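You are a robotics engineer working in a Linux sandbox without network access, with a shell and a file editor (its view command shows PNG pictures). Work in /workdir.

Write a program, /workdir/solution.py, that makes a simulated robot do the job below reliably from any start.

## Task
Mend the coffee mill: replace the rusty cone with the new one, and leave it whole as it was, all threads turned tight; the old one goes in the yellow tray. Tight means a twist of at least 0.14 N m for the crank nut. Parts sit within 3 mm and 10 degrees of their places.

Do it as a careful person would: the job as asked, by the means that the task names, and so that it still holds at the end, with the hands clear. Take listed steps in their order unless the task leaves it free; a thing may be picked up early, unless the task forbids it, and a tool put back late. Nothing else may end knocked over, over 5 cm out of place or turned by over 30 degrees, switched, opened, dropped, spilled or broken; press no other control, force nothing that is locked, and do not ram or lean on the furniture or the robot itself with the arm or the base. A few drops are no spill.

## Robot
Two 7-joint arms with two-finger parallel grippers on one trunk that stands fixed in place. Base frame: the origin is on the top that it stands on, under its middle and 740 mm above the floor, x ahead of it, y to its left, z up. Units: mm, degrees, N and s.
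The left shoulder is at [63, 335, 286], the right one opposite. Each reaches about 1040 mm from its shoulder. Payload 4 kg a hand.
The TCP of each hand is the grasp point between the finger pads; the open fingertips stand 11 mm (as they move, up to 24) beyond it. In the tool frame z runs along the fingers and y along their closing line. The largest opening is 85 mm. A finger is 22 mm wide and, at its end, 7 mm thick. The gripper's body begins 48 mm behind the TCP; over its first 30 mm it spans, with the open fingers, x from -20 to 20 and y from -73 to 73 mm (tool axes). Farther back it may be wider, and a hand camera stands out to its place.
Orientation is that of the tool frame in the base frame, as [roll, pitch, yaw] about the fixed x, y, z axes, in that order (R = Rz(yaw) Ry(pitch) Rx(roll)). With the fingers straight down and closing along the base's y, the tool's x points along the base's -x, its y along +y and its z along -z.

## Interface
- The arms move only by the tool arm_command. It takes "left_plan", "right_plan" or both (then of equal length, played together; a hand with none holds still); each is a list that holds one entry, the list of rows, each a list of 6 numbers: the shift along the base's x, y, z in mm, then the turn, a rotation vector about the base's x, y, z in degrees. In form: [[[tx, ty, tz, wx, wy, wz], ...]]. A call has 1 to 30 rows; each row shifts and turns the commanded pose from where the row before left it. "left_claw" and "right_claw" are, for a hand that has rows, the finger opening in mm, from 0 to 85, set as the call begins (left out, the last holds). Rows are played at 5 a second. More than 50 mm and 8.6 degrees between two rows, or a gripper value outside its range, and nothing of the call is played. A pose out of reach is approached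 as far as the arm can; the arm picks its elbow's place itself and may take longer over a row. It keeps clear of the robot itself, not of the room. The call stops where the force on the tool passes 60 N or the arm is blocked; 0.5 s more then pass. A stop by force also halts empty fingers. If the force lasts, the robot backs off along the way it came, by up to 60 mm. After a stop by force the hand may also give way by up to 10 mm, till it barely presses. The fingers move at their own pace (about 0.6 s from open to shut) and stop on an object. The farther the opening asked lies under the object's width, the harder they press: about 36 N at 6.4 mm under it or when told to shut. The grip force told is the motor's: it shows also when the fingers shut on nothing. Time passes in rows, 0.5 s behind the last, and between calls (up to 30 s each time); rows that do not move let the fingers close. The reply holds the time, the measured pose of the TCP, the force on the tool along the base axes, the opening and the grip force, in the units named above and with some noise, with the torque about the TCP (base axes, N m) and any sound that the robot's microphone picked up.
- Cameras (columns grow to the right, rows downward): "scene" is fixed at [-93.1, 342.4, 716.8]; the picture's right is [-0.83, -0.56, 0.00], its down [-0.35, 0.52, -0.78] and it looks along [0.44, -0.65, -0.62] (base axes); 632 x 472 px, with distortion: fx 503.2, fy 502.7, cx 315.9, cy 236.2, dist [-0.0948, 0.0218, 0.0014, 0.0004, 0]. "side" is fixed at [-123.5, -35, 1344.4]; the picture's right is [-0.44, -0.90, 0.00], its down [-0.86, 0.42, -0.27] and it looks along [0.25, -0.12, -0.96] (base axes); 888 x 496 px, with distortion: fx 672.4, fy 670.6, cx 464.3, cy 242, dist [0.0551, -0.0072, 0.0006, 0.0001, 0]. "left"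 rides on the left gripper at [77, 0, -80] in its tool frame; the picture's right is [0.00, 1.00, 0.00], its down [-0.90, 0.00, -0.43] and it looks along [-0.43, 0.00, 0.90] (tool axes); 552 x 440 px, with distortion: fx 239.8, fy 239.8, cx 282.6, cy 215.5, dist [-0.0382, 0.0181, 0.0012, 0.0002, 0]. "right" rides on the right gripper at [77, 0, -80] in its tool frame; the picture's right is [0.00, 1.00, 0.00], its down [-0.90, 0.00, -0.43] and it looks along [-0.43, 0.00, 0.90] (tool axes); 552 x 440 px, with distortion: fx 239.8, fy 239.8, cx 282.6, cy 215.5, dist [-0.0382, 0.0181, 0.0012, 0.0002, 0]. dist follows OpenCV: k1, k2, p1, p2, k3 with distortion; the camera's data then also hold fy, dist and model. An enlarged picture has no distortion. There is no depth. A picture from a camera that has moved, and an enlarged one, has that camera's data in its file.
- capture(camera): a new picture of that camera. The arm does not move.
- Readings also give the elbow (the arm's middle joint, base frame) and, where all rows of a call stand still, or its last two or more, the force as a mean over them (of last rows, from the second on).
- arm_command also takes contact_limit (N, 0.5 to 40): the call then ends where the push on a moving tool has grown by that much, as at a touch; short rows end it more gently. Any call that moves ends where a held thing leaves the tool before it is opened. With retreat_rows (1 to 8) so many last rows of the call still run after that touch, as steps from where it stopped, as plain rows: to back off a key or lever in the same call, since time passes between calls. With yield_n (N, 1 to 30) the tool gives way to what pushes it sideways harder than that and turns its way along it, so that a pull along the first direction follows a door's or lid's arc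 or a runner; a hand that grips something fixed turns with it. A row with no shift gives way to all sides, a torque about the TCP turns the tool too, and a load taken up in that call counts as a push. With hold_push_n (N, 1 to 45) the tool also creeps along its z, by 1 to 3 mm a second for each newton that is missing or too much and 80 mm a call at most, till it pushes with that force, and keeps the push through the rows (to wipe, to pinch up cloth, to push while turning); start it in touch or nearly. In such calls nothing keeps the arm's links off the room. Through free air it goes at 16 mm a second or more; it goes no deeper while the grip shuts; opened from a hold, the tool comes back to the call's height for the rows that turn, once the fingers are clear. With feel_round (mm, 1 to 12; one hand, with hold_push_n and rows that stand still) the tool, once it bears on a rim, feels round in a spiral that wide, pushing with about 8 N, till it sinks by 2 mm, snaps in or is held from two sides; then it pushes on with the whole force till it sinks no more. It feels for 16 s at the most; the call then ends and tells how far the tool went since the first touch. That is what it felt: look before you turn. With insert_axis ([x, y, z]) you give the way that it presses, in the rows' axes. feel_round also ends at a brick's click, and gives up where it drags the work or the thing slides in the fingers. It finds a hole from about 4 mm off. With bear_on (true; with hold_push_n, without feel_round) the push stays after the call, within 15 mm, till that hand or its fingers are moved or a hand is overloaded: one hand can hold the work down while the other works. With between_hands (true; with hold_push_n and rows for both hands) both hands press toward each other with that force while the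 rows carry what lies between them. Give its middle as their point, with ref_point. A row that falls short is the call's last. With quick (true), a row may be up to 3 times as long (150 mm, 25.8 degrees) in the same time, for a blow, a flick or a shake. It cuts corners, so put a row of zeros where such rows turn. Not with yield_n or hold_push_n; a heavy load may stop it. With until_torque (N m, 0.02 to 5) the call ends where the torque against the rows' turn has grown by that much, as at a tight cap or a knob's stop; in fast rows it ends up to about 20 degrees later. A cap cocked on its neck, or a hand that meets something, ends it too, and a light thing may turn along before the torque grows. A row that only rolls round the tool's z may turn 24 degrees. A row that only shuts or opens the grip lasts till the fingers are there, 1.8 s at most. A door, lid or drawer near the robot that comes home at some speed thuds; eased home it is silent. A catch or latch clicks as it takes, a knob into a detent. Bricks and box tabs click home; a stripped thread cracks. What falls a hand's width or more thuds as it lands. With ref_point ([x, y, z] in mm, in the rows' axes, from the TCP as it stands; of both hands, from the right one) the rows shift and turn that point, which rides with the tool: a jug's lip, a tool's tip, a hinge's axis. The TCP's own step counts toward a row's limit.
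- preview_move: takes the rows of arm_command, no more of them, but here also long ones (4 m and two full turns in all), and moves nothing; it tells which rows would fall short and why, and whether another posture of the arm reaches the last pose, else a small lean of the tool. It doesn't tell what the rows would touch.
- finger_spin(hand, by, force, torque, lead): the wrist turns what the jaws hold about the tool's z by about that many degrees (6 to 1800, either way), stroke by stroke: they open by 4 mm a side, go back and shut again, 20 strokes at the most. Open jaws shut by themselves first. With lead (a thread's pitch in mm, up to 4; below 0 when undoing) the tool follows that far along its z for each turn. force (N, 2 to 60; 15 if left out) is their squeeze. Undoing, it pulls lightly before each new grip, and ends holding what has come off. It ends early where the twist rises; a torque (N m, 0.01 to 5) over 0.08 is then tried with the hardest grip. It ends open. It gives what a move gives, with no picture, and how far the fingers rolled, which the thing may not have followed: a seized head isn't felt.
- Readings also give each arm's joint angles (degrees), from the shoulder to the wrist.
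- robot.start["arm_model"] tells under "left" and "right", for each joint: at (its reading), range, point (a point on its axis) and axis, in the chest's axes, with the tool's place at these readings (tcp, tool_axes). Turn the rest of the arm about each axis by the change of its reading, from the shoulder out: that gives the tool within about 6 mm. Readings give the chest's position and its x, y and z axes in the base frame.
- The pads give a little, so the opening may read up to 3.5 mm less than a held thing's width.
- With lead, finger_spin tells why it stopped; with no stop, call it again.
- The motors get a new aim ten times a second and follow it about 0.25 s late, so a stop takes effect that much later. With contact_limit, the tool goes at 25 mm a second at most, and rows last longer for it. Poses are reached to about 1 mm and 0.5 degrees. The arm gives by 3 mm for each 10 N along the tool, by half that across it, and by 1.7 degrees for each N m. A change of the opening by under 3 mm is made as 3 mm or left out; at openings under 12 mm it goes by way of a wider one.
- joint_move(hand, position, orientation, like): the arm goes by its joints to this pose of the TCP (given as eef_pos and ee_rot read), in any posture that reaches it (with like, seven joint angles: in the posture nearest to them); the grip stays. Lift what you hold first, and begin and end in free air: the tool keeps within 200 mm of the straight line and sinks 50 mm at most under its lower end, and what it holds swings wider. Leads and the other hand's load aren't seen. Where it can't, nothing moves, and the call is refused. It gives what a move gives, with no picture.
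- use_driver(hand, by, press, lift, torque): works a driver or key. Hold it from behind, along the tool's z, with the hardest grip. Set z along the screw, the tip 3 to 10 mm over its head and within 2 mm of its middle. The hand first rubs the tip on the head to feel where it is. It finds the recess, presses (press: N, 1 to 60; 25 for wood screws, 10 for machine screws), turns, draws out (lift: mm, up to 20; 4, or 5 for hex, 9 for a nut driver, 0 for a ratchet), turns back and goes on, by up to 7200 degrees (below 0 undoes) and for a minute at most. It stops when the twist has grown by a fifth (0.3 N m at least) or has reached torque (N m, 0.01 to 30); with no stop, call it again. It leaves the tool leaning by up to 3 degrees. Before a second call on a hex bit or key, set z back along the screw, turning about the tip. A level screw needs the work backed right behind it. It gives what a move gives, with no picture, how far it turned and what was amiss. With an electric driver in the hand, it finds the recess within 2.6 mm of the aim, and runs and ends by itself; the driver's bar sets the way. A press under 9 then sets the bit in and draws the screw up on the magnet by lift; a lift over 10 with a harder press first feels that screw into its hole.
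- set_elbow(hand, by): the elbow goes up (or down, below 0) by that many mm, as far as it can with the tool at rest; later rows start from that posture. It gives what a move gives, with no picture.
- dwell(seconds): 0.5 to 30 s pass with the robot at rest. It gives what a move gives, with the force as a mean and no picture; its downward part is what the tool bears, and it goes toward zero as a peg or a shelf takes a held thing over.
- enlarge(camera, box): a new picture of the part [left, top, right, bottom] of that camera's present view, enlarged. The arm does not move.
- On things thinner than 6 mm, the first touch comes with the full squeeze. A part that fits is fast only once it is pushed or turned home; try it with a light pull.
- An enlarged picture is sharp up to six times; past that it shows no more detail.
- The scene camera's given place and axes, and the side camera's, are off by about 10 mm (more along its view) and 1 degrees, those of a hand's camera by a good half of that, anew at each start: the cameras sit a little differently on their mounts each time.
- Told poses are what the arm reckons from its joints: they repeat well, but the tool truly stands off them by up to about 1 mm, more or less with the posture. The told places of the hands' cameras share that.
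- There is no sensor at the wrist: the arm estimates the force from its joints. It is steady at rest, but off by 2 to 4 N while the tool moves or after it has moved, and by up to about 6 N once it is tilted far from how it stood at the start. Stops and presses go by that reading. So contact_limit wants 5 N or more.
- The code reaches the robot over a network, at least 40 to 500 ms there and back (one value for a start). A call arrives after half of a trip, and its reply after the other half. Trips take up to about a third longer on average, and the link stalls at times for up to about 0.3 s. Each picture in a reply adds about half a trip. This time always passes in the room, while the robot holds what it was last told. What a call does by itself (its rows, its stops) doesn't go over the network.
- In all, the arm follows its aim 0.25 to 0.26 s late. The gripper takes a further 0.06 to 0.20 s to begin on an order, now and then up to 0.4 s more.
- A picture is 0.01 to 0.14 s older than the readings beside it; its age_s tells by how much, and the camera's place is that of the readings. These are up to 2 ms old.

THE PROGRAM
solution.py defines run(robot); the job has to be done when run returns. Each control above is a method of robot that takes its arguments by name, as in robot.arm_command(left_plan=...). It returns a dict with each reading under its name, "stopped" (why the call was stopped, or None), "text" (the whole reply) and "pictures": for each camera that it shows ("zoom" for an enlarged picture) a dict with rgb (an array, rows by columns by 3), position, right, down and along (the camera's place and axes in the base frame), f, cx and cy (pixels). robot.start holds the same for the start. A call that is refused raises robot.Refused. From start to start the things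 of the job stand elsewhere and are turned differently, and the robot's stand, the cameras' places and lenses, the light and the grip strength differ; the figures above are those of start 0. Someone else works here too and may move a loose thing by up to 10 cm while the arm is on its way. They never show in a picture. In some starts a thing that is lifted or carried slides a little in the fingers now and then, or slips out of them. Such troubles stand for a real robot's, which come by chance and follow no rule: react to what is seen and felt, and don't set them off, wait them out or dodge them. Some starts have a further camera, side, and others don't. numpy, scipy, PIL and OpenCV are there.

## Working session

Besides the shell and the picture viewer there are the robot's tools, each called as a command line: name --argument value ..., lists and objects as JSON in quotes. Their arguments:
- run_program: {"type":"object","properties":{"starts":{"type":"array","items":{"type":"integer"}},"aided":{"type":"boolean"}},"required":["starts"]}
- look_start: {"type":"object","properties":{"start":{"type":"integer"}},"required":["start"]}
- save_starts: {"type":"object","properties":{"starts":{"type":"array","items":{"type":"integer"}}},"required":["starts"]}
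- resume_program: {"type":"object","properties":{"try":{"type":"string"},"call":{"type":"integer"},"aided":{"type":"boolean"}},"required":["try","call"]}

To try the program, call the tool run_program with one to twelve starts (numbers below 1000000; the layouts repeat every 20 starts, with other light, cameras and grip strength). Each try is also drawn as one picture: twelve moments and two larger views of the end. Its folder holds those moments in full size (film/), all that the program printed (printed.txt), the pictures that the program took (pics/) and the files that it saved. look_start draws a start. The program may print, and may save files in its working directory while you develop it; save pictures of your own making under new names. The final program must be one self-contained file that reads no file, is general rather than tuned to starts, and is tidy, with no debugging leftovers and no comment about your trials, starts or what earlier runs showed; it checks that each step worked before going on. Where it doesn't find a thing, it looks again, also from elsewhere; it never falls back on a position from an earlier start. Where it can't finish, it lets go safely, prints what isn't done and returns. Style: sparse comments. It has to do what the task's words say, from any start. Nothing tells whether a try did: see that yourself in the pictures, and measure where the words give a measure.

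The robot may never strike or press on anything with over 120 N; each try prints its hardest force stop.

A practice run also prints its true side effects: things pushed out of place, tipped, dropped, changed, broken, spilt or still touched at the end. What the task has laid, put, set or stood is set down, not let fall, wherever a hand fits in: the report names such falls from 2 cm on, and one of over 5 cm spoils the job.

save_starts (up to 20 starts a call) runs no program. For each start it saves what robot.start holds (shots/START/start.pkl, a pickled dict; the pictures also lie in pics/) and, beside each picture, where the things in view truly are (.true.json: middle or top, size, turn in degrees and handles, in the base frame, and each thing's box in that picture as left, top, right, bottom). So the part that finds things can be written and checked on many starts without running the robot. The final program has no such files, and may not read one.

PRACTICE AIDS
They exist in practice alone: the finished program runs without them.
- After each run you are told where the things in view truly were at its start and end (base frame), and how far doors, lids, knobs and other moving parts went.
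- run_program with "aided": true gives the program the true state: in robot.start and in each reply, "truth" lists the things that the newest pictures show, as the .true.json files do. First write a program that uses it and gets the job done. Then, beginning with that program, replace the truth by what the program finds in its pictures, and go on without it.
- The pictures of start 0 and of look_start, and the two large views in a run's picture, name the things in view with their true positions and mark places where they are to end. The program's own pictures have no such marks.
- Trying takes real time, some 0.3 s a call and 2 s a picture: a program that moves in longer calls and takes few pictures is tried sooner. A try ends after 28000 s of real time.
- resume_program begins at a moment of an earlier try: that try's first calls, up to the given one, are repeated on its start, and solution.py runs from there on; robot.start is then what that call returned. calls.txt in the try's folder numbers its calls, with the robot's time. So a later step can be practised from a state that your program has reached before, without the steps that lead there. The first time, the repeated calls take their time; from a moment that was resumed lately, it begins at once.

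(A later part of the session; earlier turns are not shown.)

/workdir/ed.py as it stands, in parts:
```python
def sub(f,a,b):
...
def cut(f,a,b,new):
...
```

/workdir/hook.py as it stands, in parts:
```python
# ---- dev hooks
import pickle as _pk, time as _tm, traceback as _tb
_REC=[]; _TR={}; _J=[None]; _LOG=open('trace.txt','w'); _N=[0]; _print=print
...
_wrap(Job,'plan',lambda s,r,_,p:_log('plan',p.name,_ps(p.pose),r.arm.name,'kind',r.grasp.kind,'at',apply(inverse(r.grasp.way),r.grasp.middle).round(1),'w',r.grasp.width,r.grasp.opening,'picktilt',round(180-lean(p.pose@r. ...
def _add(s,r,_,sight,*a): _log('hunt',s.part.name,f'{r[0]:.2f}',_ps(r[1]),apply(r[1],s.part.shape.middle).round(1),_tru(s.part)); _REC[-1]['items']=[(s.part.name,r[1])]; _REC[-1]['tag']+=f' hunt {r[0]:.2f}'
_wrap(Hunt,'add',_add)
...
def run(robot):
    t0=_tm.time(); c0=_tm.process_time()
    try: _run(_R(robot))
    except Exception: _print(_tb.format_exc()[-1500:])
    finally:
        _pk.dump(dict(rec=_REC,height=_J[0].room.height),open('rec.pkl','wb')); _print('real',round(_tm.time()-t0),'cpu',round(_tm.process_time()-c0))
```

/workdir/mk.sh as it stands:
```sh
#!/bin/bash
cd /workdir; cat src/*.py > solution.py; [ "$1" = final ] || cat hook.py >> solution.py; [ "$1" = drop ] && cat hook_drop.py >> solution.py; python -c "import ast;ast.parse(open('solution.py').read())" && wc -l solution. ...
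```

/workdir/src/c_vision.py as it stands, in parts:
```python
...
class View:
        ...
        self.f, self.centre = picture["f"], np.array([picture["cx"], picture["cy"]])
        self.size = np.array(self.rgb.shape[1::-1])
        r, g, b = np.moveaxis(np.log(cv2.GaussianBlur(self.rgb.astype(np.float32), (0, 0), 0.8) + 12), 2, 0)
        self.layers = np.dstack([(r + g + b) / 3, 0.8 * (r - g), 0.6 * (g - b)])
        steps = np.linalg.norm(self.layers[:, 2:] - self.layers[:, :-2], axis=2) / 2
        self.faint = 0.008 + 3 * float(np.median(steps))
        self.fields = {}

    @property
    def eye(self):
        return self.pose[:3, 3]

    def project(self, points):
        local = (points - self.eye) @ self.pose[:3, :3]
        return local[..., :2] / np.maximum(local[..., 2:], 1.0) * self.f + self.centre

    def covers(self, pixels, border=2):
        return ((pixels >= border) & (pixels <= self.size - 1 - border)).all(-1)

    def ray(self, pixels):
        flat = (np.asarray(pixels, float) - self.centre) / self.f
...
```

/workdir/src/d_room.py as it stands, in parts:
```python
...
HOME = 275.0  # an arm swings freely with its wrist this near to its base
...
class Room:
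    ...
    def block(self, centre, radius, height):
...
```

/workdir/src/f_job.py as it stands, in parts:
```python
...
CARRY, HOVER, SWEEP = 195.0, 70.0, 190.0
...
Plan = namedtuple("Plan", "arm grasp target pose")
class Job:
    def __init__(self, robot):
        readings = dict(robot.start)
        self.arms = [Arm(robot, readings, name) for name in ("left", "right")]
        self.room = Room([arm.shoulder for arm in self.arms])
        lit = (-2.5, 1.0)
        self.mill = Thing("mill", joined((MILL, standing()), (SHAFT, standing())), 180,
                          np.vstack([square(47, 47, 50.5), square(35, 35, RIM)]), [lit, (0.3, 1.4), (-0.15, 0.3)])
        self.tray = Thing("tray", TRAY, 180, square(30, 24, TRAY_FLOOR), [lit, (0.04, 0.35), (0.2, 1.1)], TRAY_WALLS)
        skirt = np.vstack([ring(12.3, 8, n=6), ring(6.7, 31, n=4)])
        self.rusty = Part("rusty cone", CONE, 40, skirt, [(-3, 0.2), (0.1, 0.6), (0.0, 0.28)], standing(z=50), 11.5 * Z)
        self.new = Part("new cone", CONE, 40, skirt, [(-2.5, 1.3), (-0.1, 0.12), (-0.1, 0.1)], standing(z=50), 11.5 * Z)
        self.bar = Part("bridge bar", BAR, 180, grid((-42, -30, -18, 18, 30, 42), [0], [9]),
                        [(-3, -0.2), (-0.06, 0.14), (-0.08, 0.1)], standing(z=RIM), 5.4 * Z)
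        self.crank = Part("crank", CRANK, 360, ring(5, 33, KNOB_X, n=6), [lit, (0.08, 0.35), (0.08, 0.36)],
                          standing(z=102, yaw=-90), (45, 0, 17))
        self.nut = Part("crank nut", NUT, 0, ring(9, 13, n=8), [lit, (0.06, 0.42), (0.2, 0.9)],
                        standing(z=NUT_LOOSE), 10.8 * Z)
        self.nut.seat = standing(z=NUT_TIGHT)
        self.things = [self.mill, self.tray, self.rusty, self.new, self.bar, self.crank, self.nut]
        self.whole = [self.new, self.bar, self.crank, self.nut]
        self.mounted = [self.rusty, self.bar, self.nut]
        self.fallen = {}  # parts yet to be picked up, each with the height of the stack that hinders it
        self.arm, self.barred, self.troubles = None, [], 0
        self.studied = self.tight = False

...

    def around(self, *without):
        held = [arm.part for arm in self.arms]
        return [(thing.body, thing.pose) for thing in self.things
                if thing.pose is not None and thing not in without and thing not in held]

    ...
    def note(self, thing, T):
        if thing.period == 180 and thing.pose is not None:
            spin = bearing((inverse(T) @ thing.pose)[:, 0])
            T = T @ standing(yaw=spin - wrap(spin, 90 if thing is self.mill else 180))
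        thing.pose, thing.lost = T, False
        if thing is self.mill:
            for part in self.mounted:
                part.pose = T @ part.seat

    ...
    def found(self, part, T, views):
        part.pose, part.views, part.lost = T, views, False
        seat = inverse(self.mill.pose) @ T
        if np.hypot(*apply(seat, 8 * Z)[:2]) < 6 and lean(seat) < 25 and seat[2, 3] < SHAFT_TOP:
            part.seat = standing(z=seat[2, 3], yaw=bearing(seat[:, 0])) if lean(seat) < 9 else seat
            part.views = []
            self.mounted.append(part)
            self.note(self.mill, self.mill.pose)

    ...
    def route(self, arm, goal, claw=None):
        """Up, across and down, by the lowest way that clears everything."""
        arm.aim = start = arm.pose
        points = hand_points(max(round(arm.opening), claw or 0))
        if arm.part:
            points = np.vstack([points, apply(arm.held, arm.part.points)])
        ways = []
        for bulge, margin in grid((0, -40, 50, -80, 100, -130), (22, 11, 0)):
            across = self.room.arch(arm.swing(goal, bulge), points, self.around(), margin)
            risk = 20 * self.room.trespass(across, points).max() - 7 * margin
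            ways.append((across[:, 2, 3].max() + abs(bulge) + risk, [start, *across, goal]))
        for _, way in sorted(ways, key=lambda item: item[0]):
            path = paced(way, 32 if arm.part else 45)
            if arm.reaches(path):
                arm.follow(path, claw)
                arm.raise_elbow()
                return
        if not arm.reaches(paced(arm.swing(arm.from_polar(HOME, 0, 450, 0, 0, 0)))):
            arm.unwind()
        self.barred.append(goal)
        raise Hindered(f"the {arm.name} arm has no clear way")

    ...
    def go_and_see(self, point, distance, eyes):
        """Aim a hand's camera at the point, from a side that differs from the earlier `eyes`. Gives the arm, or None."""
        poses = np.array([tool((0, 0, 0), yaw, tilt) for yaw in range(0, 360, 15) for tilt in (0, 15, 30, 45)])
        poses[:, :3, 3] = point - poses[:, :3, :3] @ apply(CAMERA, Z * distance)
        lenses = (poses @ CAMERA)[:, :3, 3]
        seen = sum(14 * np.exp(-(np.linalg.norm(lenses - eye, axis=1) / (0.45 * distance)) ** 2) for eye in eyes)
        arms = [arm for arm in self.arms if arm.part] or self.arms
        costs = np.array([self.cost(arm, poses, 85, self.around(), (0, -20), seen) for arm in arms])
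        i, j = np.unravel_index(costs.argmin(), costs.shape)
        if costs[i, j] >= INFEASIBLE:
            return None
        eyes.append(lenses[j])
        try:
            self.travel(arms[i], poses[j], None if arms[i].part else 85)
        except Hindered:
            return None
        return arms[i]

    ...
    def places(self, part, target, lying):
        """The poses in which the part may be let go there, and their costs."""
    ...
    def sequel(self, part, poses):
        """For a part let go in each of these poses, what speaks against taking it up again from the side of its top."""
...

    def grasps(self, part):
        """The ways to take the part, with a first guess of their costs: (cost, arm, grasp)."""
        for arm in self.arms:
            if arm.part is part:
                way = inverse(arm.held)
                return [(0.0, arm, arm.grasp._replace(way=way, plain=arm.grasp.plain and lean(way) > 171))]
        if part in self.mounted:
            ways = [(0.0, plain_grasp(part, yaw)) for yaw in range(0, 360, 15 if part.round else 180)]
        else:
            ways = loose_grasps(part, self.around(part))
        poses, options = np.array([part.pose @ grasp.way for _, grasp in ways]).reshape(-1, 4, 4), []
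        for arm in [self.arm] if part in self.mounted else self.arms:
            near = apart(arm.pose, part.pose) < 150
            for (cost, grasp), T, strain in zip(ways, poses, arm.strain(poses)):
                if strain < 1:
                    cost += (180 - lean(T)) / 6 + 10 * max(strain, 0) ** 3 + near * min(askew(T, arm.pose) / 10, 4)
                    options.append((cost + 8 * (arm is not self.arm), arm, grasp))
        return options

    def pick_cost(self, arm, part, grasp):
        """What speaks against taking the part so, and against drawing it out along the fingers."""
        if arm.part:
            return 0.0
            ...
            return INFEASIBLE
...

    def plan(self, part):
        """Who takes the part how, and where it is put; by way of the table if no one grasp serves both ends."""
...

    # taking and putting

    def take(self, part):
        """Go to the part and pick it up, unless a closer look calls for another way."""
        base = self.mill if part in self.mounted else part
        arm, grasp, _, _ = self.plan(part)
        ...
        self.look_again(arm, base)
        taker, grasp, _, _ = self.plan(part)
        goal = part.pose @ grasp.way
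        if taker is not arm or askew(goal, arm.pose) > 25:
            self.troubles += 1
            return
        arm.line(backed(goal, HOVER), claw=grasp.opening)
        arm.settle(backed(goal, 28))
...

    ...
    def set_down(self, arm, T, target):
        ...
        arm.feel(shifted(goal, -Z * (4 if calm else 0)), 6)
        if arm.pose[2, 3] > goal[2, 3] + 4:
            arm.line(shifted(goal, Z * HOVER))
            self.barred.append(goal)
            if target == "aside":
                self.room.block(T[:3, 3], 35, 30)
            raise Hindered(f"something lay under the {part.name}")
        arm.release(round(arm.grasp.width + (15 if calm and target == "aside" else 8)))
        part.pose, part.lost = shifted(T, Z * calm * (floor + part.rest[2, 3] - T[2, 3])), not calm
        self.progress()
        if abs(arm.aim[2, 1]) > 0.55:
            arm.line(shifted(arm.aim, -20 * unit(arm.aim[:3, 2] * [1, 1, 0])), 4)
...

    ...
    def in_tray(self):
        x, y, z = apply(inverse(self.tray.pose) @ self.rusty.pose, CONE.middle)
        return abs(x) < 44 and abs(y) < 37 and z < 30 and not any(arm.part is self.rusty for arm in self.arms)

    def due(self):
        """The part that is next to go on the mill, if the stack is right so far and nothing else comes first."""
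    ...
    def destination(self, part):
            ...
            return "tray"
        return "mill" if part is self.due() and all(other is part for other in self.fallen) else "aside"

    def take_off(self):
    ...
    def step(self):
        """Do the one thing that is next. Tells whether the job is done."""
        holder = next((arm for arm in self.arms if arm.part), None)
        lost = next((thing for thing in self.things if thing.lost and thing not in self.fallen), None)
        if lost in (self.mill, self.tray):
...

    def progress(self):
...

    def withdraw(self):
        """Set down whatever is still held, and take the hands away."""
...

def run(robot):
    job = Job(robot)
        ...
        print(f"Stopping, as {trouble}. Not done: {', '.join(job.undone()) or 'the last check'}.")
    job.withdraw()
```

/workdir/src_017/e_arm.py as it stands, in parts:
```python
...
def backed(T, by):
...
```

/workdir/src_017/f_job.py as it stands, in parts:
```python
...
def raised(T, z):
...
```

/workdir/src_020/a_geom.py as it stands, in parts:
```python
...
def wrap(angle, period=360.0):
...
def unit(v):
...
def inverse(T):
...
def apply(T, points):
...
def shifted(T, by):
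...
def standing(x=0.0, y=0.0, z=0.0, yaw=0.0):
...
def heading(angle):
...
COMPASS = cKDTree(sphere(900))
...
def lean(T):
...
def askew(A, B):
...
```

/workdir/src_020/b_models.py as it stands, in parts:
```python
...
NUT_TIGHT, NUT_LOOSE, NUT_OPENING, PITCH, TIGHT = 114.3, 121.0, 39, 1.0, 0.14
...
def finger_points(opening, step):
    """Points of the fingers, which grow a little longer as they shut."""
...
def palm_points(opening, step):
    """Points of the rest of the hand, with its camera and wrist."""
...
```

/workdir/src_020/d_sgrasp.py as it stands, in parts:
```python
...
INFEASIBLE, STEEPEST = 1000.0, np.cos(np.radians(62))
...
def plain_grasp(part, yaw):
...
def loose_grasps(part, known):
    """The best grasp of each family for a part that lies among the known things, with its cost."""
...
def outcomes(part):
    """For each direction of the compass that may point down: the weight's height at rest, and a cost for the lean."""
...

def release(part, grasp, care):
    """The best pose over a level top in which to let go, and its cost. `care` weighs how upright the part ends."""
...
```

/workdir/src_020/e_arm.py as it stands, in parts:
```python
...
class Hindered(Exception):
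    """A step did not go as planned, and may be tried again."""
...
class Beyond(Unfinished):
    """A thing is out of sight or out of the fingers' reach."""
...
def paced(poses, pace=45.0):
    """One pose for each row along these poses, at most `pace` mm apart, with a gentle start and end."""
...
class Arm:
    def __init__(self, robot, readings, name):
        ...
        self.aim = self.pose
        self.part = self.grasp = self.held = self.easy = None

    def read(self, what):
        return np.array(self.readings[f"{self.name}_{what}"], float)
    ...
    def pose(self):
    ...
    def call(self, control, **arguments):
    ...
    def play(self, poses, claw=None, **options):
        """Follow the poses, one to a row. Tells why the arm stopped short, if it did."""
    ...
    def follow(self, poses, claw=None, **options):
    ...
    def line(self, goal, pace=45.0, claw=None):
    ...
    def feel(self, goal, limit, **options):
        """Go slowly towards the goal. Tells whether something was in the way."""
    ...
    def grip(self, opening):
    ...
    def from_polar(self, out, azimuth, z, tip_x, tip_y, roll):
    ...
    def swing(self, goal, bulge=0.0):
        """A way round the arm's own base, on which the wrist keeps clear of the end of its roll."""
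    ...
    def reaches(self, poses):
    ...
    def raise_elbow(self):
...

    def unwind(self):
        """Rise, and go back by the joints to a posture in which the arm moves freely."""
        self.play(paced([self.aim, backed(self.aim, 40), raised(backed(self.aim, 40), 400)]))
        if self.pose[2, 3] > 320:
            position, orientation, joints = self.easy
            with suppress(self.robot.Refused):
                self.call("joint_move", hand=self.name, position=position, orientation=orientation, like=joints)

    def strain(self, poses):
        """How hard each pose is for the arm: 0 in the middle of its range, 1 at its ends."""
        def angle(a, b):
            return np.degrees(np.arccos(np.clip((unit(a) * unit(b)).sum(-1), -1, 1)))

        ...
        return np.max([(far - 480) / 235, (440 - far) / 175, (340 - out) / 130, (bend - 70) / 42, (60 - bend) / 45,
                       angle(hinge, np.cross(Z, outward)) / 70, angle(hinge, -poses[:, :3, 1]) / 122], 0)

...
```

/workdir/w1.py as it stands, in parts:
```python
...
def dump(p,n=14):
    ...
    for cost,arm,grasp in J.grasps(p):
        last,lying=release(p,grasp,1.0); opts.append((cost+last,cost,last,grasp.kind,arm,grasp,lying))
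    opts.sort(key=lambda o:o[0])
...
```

```bash
cd /workdir; cat > /tmp/e.py <<'EOF'
from ed import *
# C
cut('d_sgrasp.py','def release(',None,'''def releases(part, grasp, care):
    """Ways to let go over a level top, with the hand steep or flat: (cost, pose). `care` weighs how upright the part ends."""
    held, opening = inverse(grasp.way), round(grasp.width + 8)
    downs = np.vstack([-(held @ inverse(part.rest))[:3, 2], COMPASS.data[COMPASS.data[:, 2] > STEEPEST]])
    level = np.max([(apply(held, part.hull) @ downs.T).max(0), (finger_points(opening, 7) @ downs.T).max(0) + 1.2,
                    (palm_points(opening, 40) @ downs.T).max(0) + 12], 0)
    own = downs @ held[:3, :3]
    height, outcome = (each[COMPASS.query(own)[1]] for each in outcomes(part))
    fall = level - downs @ apply(held, part.weight) - height
    tilt = np.degrees(np.arccos(downs[:, 2].clip(-1, 1)))
    cost = tilt / 8 + fall + (fall - 12).clip(0) ** 2 + care * (outcome + 32 * (2 * downs[:, 1]).clip(-1, 1) ** 2)
    cost += 8 * (np.arange(len(downs)) > 0)
    found = []
    for i in {np.where((tilt < limit) & (downs[:, 0] > -0.73), cost, np.inf).argmin() for limit in (15, 40, 62)}:
        T = part.lying(own[i])
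        T[2, 3] = level[i] - downs[i] @ held[:3, 3]
        found.append((cost[i], shifted(T, -apply(T, part.shape.middle) * [1, 1, 0])))
    return found
''')
cut('f_job.py','    def grasps(self, part):','    def pick_cost','''    def grasps(self, part, hovering=None):
        """The ways to take the part, with a first guess of their costs: (cost, arm, grasp)."""
        for arm in self.arms:
            if arm.part is part:
                way = inverse(arm.held)
                return [(0.0, arm, arm.grasp._replace(way=way, plain=arm.grasp.plain and lean(way) > 171))]
        if part in self.mounted:
            ways = [(0.0, plain_grasp(part, yaw)) for yaw in range(0, 360, 15 if part.round else 180)]
        else:
            ways = loose_grasps(part, self.around(part))
        poses, options = np.array([part.pose @ grasp.way for _, grasp in ways]).reshape(-1, 4, 4), []
        for arm in [self.arm] if part in self.mounted else self.arms:
            for (cost, grasp), T, strain in zip(ways, poses, arm.strain(poses)):
                if strain < 1:
                    cost += (180 - lean(T)) / 6 + 10 * max(strain, 0) ** 3 + 8 * (arm is not self.arm)
                    if hovering:
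                        change = askew(T, arm.pose) if arm is hovering else 180
                        cost += change / 10 if change < 25 else 30
                    options.append((cost, arm, grasp))
        return options

''')
cut('f_job.py','    def plan(self, part):','    # taking and putting','''    def plan(self, part, hovering=None):
        """Who takes the part how, and where it is put; by way of the table if no one grasp serves both ends."""
        where, options = self.destination(part), []
        for cost, arm, grasp in self.grasps(part, hovering):
            if where == "mill" and grasp.plain and arm is self.arm:
                options.append((cost, arm, grasp, where, None))
            for target in ("tray", "aside") if where == "tray" else ("aside",):
                for last, lying in releases(part, grasp, 0.1 if target == "tray" else 1.0):
                    options.append((cost + last + 30 * (target != where), arm, grasp, target, lying))
        best, least, served, picks = None, INFEASIBLE, [], {}
        for cost, arm, grasp, target, lying in sorted(options, key=lambda option: option[0]):
            key = arm, grasp.kind, target, lying is None or round(lean(lying @ grasp.way))
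            if cost >= least or len(served) > (30 if best else 150):
                break
            if served.count(key) > 2:
                continue
            if (arm, id(grasp)) not in picks:
                picks[arm, id(grasp)] = self.pick_cost(arm, part, grasp)
            cost += picks[arm, id(grasp)]
            if cost < least:
                served.append(key)
                poses, costs = self.put_costs(arm, part, grasp, target, lying)
                if cost + costs.min(initial=INFEASIBLE) < least:
                    best, least = Plan(arm, grasp, target, poses[costs.argmin()]), cost + costs.min()
        if not best:
            raise Beyond(f"no hand can get at the {part.name}")
        return best

''')
sub('f_job.py','''    def plan(self, part, hovering=None):''','''    def put_costs(self, arm, part, grasp, target, lying):
        poses, prior = self.places(part, target, lying)
        if target == "aside" and len(poses) and not grasp.plain:
            prior = prior + self.sequel(part, poses)
        known = [] if target == "mill" else self.around(part)
        return poses, self.cost(arm, poses @ grasp.way, round(grasp.width + 8), known, prior=prior)

    def plan(self, part, hovering=None):''')
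sub('f_job.py','''        taker, grasp, _, _ = self.plan(part)
        goal = part.pose @ grasp.way
        if taker is not arm or askew(goal, arm.pose) > 25:
            self.troubles += 1
            return
''','''        taker, grasp, _, _ = self.plan(part, arm)
        goal = part.pose @ grasp.way
        if taker is not arm or askew(goal, arm.pose) > 25:
            self.barred.append(backed(arm.aim, -HOVER))
            raise Hindered(f"the {part.name} calls for another grasp")
''')
sub('f_job.py','''        """Go to the part and pick it up, unless a closer look calls for another way."""
''','')
# F
sub('f_job.py','''        if arm.pose[2, 3] > goal[2, 3] + 4:
            arm.line(shifted(goal, Z * HOVER))
            self.barred.append(goal)
            if target == "aside":
                self.room.block(T[:3, 3], 35, 30)
            raise Hindered(f"something lay under the {part.name}")
''','''        if arm.pose[2, 3] > goal[2, 3] + 4:
            part.misses += 1
            if part.misses < 2:
                arm.line(shifted(goal, Z * HOVER))
                if target == "aside":
                    self.room.block(T[:3, 3], 35, 30)
                raise Hindered(f"the {part.name} touched down too soon")
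            calm = False
''')
sub('f_job.py','''        self.progress()
        if abs(arm.aim[2, 1]) > 0.55:''','''        part.misses = 0
        self.progress()
        if abs(arm.aim[2, 1]) > 0.55:''')
# G
cut('e_arm.py','    def unwind(self):','    def strain','''    def unwind(self):
        """Rise by any way that is left, and go back by the joints to a posture in which the arm moves freely."""
        self.call("set_elbow", hand=self.name, by=200)
        inward = unit((self.shoulder - self.aim[:3, 3]) * [1, 1, 0])
        ways = [paced([self.aim, raised(shifted(self.aim, aside), 380)], 20) for aside in (0, 120 * X, 120 * inward)]
        self.play(next((way for way in ways if self.reaches(way)), ways[0]), contact_limit=20)
        if self.pose[2, 3] > 260:
            position, orientation, joints = self.easy
            with suppress(self.robot.Refused):
                self.call("joint_move", hand=self.name, position=position, orientation=orientation, like=joints)

''')
sub('e_arm.py','''                       angle(hinge, np.cross(Z, outward)) / 70, angle(hinge, -poses[:, :3, 1]) / 122], 0)''','''                       angle(hinge, np.cross(Z, outward)) / 70, angle(hinge, -poses[:, :3, 1]) / 122,
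                       (angle(outward, heading(30 * self.side)) - 90) / 28], 0)''')
sub('e_arm.py','''        self.part = self.grasp = self.held = self.easy = None
''','''        self.part = self.grasp = self.held = self.easy = None
        self.balks = 0
''')
sub('f_job.py','''                arm.follow(path, claw)
                arm.raise_elbow()
                return
        if not arm.reaches(paced(arm.swing(arm.from_polar(HOME, 0, 450, 0, 0, 0)))):
            arm.unwind()
''','''                arm.follow(path, claw)
                arm.balks = 0
                return arm.raise_elbow()
        arm.balks += 1
        if arm.balks % 2 == 0:
            arm.unwind()
''')
sub('f_job.py','''            T = T @ standing(yaw=spin - wrap(spin, 90 if thing is self.mill else 180))
''','''            T = T @ standing(yaw=spin - wrap(spin, 90 if thing is self.mill else 180))
        if thing.views:
            T = shifted(T, -Z * min(apply(T, thing.hull)[:, 2].min(), 0))
''')
sub('f_job.py','''        part.pose, part.views, part.lost = T, views, False
        seat''','''        part.views = views
        self.note(part, T)
        seat''')
cut('f_job.py','    def withdraw(self):','def run(robot)','''    def withdraw(self, arm):
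        """Set down whatever is still held, and take the hand away."""
        for _ in range(3):
            with suppress(Hindered, Dropped, Unfinished):
                if arm.part:
                    self.fallen[None] = 0
                    _, _, target, T = self.plan(arm.part)
                    self.set_down(arm, T, target)
        held, arm.part = arm.part, None
        if held:
            arm.feel(shifted(arm.aim, -Z * arm.aim[2, 3]), 6)
        if arm.opening < NUT_OPENING - 5:
            arm.grip(arm.opening + 10)
        arm.play(paced([arm.aim, raised(backed(arm.aim, 40), 240)]))


''')
sub('f_job.py','''                    self.fallen[None] = 0
                    _, _, target, T = self.plan(arm.part)
''','''                    _, _, target, T = self.plan(arm.part)
''')
sub('f_job.py','''        return "mill" if part is self.due() and all(other is part for other in self.fallen) else "aside"
''','''        ready = part is self.due() and all(other is part for other in self.fallen) and not self.stopping
        return "mill" if ready else "aside"
''')
sub('f_job.py','self.studied = self.tight = False','self.studied = self.tight = self.stopping = False')
sub('f_job.py','''    job.withdraw()
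''','''    job.stopping = True
    for arm in job.arms:
        job.withdraw(arm)
''')
EOF
PYTHONPATH=. python /tmp/e.py; sed -i 's/lambda s,r,_,p:_log(.plan./lambda s,r,_,p,h=None:_log("plan"/' hook.py
sed -i "s/_log('hunt',s.part.name,f'{r\[0\]:.2f}'/_log('hunt',s.part.name,f'{r[0]:.2f}',_rs.getrusage(0).ru_maxrss>>10/; s/^import pickle as _pk/import resource as _rs, pickle as _pk/; s/_print('real',round(_tm.time()-t0),/_print('real',round(_tm.time()-t0),'MB',_rs.getrusage(0).ru_maxrss>>10,/" hook.py
sed -i 's/last,lying=release(p,grasp,1.0); opts.append((cost+last,cost,last,grasp.kind,arm,grasp,lying))/opts+=[(cost+last,cost,last,grasp.kind,arm,grasp,lying) for last,lying in releases(p,grasp,1.0)]/' w1.py
./mk.sh; (timeout 560 python w1.py $(seq 0 17) > o1.txt 2>&1 & timeout 560 python w1.py $(seq 18 35) > o2.txt 2>&1; wait); cat o1.txt o2.txt | cut -c1-330
```

```text
2056 solution.py
0 k nut 180  l* p0 at[4, -7] +16 gap9 t40>35 a l107>90 z4 7s | l* p0 at[0, -3] +16 gap10 t26>47 a l23>0 z-0 1s
1 crank 77  l* p4 at[0, -7] +15 gap10 t14>0 a l90>79 z-0 3s | l* p4 at[0, -7] +15 gap10 t19>47 a l13>3 z-0 1s
2 e bar 90  l* p1 at[11, -7] +15 gap10 t0>47 a l43>0 z-0 3s
3  cone 106  l p1 at[0, -8] +15 gap8 t19>37 a l53>0 z0 3s
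4 k nut 122  off rank | off  bar | r* p0 at[-8, -6] +8 gap3 t11>14 a l96>90 z-0 6s | l p0 at[0, -7] +16 gap10 t10>39 a l62>38 z1 2s | r* p0 at[0, -4] +16 gap9 t14>11 a l30>0 z0 3s
5 crank 77  r* p2 at[0, -4] +15 gap10 t13>0 a l90>79 z-0 0s | l p4 at[0, -7] +15 gap10 t3>59 a l23>3 z-0 1s
6 e bar 15  r* p1 at[0, -1] +15 gap10 t8>10 a l0>0 z-0 2s
7 k nut 128  off rank | off  bar | r* p0 at[-8, -4] +8 gap2 t6>18 a l103>90 z-0 7s | r* p0 at[0, -6] +16 gap8 t30>38 a l23>0 z0 1s
8 k nut 180  l* p0 at[0, -7] +16 gap6 t10>8 a l162>161 z0 6s | l* p0 at[4, -4] +16 gap10 t33>24 a l106>90 z-0 3s | l* p0 at[0, -6] +16 gap7 t40>24 a l26>0 z-0 1s
9 crank 9  l* p4 at[0, -7] +15 gap10 t13>10 a l3>3 z-0 1s
10 e bar 90  r p1 at[11, -7] +15 gap10 t0>47 a l43>0 z0 2s
11  cone 64  l* p0 at[0, -2] +8 gap1 t5>13 t l49>0 z4 4s
12 k nut 0 M r* p0 at[0, -7] +16 gap10 t0>0 a l0>0 z0 0s
13 k nut 90  r* p0 at[-8, -7] +16 gap2 t32>33 a l27>0 z-0 4s
14 crank 6 M r* p0 at[0, -7] +15 gap3 t0>3 a l3>3 z-0 0s
15 k nut 5  r* p0 at[-4, 1] +8 gap2 t3>0 a l0>0 z0 5s
16 crank 77  r* p2 at[0, -5] +15 gap10 t12>0 a l90>79 z-0 1s | r* p4 at[0, -7] +15 gap10 t9>56 a l14>3 z0 0s
17 e bar 180  r* p4 at[-4, -7] +15 gap9 t0>0 a l180>180 z-0 1s | r* p0 at[0, -5] +15 gap10 t20>36 a l141>90 z0 3s | l p1 at[11, -7] +15 gap10 t0>47 a l43>0 z-0 2s
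18  cone 0 M r* p0 at[0, -7] +14 gap9 t0>0 t l0>0 z4 0s
19 k nut 123  off rank | off  bar | l p0 at[11, -7] +8 gap2 t51>48 a l24>0 z11 5s
20 crank 77  r* p2 at[11, -7] +15 gap1 t25>18 a l92>79 z0 3s | r* p4 at[0, -7] +15 gap10 t29>38 a l14>3 z0 1s
21 k nut 180  l* p0 at[0, -7] +16 gap4 t9>11 a l159>161 z0 8s | l* p0 at[8, -7] +16 gap9 t43>16 a l104>90 z0 3s | l* p0 at[0, -6] +16 gap4 t30>33 a l27>0 z-0 1s
22 crank 82  l* p2 at[0, -5] +15 gap4 t14>59 a l32>3 z0 1s
23  cone 0 M l* p0 at[0, -7] +14 gap9 t0>0 a l0>0 z0 0s
24  cone 37  l* p0 at[0, -7] +14 gap7 t12>40 a l0>0 z-0 6s
25 k nut 113  off rank | off  bar | l* p0 at[11, -7] +8 gap2 t44>46 a l25>0 z10 5s
26 crank 163  l* p5 at[0, -7] +15 gap10 t3>0 a l160>160 z0 3s | l* p0 at[0, -4] +15 gap10 t0>0 a l160>160 z-0 3s | l* p1 at[0, -7] +15 gap10 t0>0 a l160>160 z0 2s | l* p3 at[0, -7] +15 gap10 t0>0 a l160>160 z-0 2s | l* p0 at[0, -2] +15 gap10 t10>11 a l160>160 z-0 2s | l* p1 at[0, -5] +15 gap10 t20>22 a l162>160 z0 2s | l* p3 at[
27 e bar 180  l* p4 at[0, -7] +15 gap5 t10>0 a l170>180 z0 3s | l* p0 at[0, -7] +15 gap10 t0>0 a l180>180 z0 2s | l* p3 at[0, -7] +15 gap10 t10>8 a l177>180 z0 2s | r p0 at[0, -5] +15 gap10 t10>41 a l140>90 z6 2s | l* p1 at[-11, -4] +15 gap10 t10>38 a l43>0 z-0 0s
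28  cone 0 M l* p0 at[0, -7] +14 gap8 t0>0 a l0>0 z0 0s
29  cone 0 M l* p0 at[0, -7] +14 gap9 t0>0 a l0>0 z0 0s
30 crank 77  off  bar | off cone | BEYOND
31  cone 0 M r* p0 at[0, -7] +14 gap9 t0>0 a l0>0 z0 0s
32  cone 38  r* p0 at[0, -7] +14 gap9 t10>30 t l0>0 z4 5s
33 k nut 13  off rank | r* p0 at[4, 1] +8 gap1 t14>0 a l0>0 z0 4s
34 crank 77  r* p2 at[0, -4] +15 gap10 t14>0 a l90>79 z-0 1s | l p4 at[0, -7] +15 gap10 t3>59 a l23>3 z-0 0s
35 e bar 0 M r* p0 at[0, -7] +15 gap10 t0>0 a l0>0 z0 0s
```

```bash
cd /workdir; timeout 500 python w1.py 26d | cut -c1-200 | head -30;  timeout 100 python w1.py 30d | cut -c1-200 | head -40
```

```text
  state [293. -16.  18.] 163 -50
    149 g29 rel120 pick1135 put1000(pr10 sq1) (3, 140, 0) r t57>44 l96 strain [0.71]
    152 g32 rel120 pick1362 put1000(pr10 sq1) (0, 140, 0) r t57>44 l96 strain [0.8]
    152 g32 rel120 pick1319 put1000(pr10 sq1) (1, 140, 0) r t57>44 l96 strain [0.81]
    164 g10 rel154 pick5 put46(pr8 sq30) (3, 200, 1) l t3>53 l125 strain [0.44]
    164 g11 rel153 pick4 put41(pr7 sq30) (3, 210, 1) l t13>53 l126 strain [0.21]
    167 g10 rel157 pick6 put42(pr7 sq30) (1, 200, 1) l t3>53 l128 strain [0.55]
    167 g9 rel157 pick7 put42(pr7 sq30) (0, 200, 1) l t3>53 l128 strain [0.56]
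    168 g11 rel157 pick4 put43(pr7 sq30) (1, 210, 1) l t13>51 l130 strain [0.19]
  state [ 427. -129.   14.] 160 -140
    138 g18 rel120 pick10121 put46(pr6 sq30) (1, 140, 0) l t60>44 l96 strain [0.74]
    139 g19 rel120 pick10001 put46(pr6 sq30) (0, 140, 0) l t60>44 l96 strain [0.75]
    140 g20 rel120 pick8229 put1000(pr10 sq1) (3, 140, 0) l t60>44 l96 strain [0.77]
    152 g32 rel120 pick1038 put1000(pr10 sq1) (3, 140, 0) r t60>44 l96 strain [0.98]
    160 g37 rel123 pick6172 put1000(pr10 sq0) (5, 140, 0) l t60>40 l100 strain [0.82]
    162 g8 rel154 pick4 put967(pr7 sq30) (3, 200, 1) l t0>53 l125 strain [0.69]
    162 g9 rel153 pick3 put41(pr7 sq30) (3, 210, 1) l t10>53 l126 strain [0.59]
    163 g5 rel157 pick4 put42(pr7 sq30) (0, 200, 1) l t0>53 l128 strain [0.72]
  state [395. -99.  14.] 160 -120
    144 g24 rel120 pick10829 put46(pr6 sq30) (1, 140, 0) l t60>44 l96 strain [0.99]
    149 g29 rel120 pick1026 put1000(pr10 sq1) (3, 140, 0) r t60>44 l96 strain [0.83]
    152 g32 rel120 pick1043 put1000(pr10 sq1) (1, 140, 0) r t60>44 l96 strain [1.]
    155 g35 rel120 pick10693 put46(pr6 sq30) (0, 140, 0) l t60>44 l96 strain [0.99]
    160 g7 rel154 pick2 put967(pr7 sq30) (3, 200, 1) l t0>53 l125 strain [0.52]
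    161 g8 rel153 pick2 put41(pr7 sq30) (3, 210, 1) l t10>53 l126 strain [0.47]
    162 g5 rel157 pick2 put42(pr7 sq30) (1, 200, 1) l t0>53 l128 strain [0.55]
    163 g43 rel120 pick1041 put1000(pr10 sq1) (0, 140, 0) r t60>44 l96 strain [0.99]
  state [395. -99.  14.] 160 -120
    149 g29 rel120 pick1026 put1000(pr10 sq1) (3, 140, 0) r t60>44 l96 strain [0.83]
    154 g34 rel120 pick10829 put46(pr6 sq30) (1, 140, 0) l t60>44 l96 strain [0.99]
  state [143. 222.   9.] 76 -5
    96 g20 rel76 pick1021 put65(pr21 sq30) (2, 30, 1) r t31>60 l33 strain [0.98]
    124 g19 rel105 pick1011 put73(pr16 sq30) (2, 20, 1) r t22>60 l33 strain [1.]
    133 g19 rel114 pick1011 put36(pr4 sq30) (2, 20, 1) r t22>22 l88 strain [1.]
    136 g19 rel117 pick1011 put30(pr6 sq15) (2, 20, 1) r t22>14 l87 strain [1.]
    137 g20 rel117 pick1021 put38(pr6 sq30) (2, 30, 1) r t31>32 l85 strain [0.98]
    143 g20 rel122 pick1021 put23(pr6 sq8) (2, 30, 1) r t31>14 l87 strain [0.98]
    148 g31 rel116 pick1000 put50(pr6 sq30) (2, 320, 0) l t44>37 l91 strain [0.98]
    150 g32 rel118 pick1000 put53(pr7 sq30) (2, 310, 0) l t54>47 l89 strain [0.95]
  state [143. 222.   9.] 76 -5
    96 g20 rel76 pick1021 put65(pr21 sq30) (2, 30, 1) r t31>60 l33 strain [0.98]
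    124 g19 rel105 pick1011 put73(pr16 sq30) (2, 20, 1) r t22>60 l33 strain [1.]
    133 g19 rel114 pick1011 put36(pr4 sq30) (2, 20, 1) r t22>22 l88 strain [1.]
    136 g19 rel117 pick1011 put30(pr6 sq15) (2, 20, 1) r t22>14 l87 strain [1.]
    137 g20 rel117 pick1021 put38(pr6 sq30) (2, 30, 1) r t31>32 l85 strain [0.98]
    143 g20 rel122 pick1021 put23(pr6 sq8) (2, 30, 1) r t31>14 l87 strain [0.98]
    148 g31 rel116 pick1000 put50(pr6 sq30) (2, 320, 0) l t44>37 l91 strain [0.98]
    150 g32 rel118 pick1000 put53(pr7 sq30) (2, 310, 0) l t54>47 l89 strain [0.95]
  state [143. 222.   9.] 76 -5
    96 g20 rel76 pick1021 put65(pr21 sq30) (2, 30, 1) r t31>60 l33 strain [0.98]
    124 g19 rel105 pick1011 put73(pr16 sq30) (2, 20, 1) r t22>60 l33 strain [1.]
    133 g19 rel114 pick1011 put36(pr4 sq30) (2, 20, 1) r t22>22 l88 strain [1.]
    136 g19 rel117 pick1011 put30(pr6 sq15) (2, 20, 1) r t22>14 l87 strain [1.]
    137 g20 rel117 pick1021 put38(pr6 sq30) (2, 30, 1) r t31>32 l85 strain [0.98]
    143 g20 rel122 pick1021 put23(pr6 sq8) (2, 30, 1) r t31>14 l87 strain [0.98]
    148 g31 rel116 pick1000 put50(pr6 sq30) (2, 320, 0) l t44>37 l91 strain [0.98]
    150 g32 rel118 pick1000 put53(pr7 sq30) (2, 310, 0) l t54>47 l89 strain [0.95]
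30 crank 77  off  bar | off cone | BEYOND
```

```bash
cd /workdir; cat > /tmp/e.py <<'EOF'
from ed import *
sub('f_job.py','''                    options.append((cost + last + 30 * (target != where), arm, grasp, target, lying))
''','''                    idle = abs(lean(lying) - lean(part.pose)) < 22
                    options.append((cost + last + 30 * (target != where) + 25 * stalls * idle, arm, grasp, target, lying))
''')
sub('f_job.py','''        where, options = self.destination(part), []
''','''        where, options = self.destination(part), []
        stalls = sum(abs(leaning - lean(part.pose)) < 15 for _, leaning in part.tried[:-1 if self.holder else None])
''')
sub('f_job.py','''    def around(self, *without):''','''    @property
    def holder(self):
        return next((arm for arm in self.arms if arm.part), None)

    def around(self, *without):''')
sub('f_job.py','''        holder = next((arm for arm in self.arms if arm.part), None)
        lost =''','''        holder = self.holder
        lost =''')
sub('f_job.py','''        arms = [arm for arm in self.arms if arm.part] or self.arms
''','''        arms = [self.holder] if self.holder else self.arms
''')
sub('f_job.py','''        for arm in self.arms:
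            if arm.part is part:
                way = inverse(arm.held)
                return [(0.0, arm, arm.grasp._replace(way=way, plain=arm.grasp.plain and lean(way) > 171))]
''','''        if self.holder:
            way, grasp = inverse(self.holder.held), self.holder.grasp
            return [(0.0, self.holder, grasp._replace(way=way, plain=grasp.plain and lean(way) > 171))]
''')
sub('f_job.py','''        return abs(x) < 44 and abs(y) < 37 and z < 30 and not any(arm.part is self.rusty for arm in self.arms)''','''        return abs(x) < 44 and abs(y) < 37 and z < 30 and not any(arm.part is self.rusty for arm in self.arms)''')
EOF
PYTHONPATH=. python /tmp/e.py; timeout 500 python w1.py 26 27 17 8 | cut -c1-500; ./mk.sh
```

```text
26 crank 163  l* p5 at[0, -7] +15 gap10 t3>0 a l160>160 z0 4s | l* p3 at[0, -7] +15 gap10 t10>53 a l126>79 z0 2s | l* p4 at[0, -7] +15 gap10 t3>59 a l23>3 z-0 0s
27 e bar 180  l* p4 at[0, -7] +15 gap5 t10>0 a l170>180 z0 3s | r p0 at[0, -5] +15 gap10 t10>44 a l135>90 z4 2s | l* p6 at[0, -5] +15 gap10 t20>45 a l48>0 z4 2s
17 e bar 180  r* p4 at[-4, -7] +15 gap9 t0>0 a l180>180 z-0 1s | r* p0 at[0, -5] +15 gap10 t20>36 a l141>90 z0 3s | l p1 at[11, -7] +15 gap10 t0>47 a l43>0 z-0 2s
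8 k nut 180  l* p0 at[0, -7] +16 gap6 t10>8 a l162>161 z0 6s | l* p0 at[4, -4] +16 gap10 t33>24 a l106>90 z-0 3s | l* p0 at[0, -6] +16 gap7 t40>24 a l26>0 z-0 1s
2061 solution.py
```

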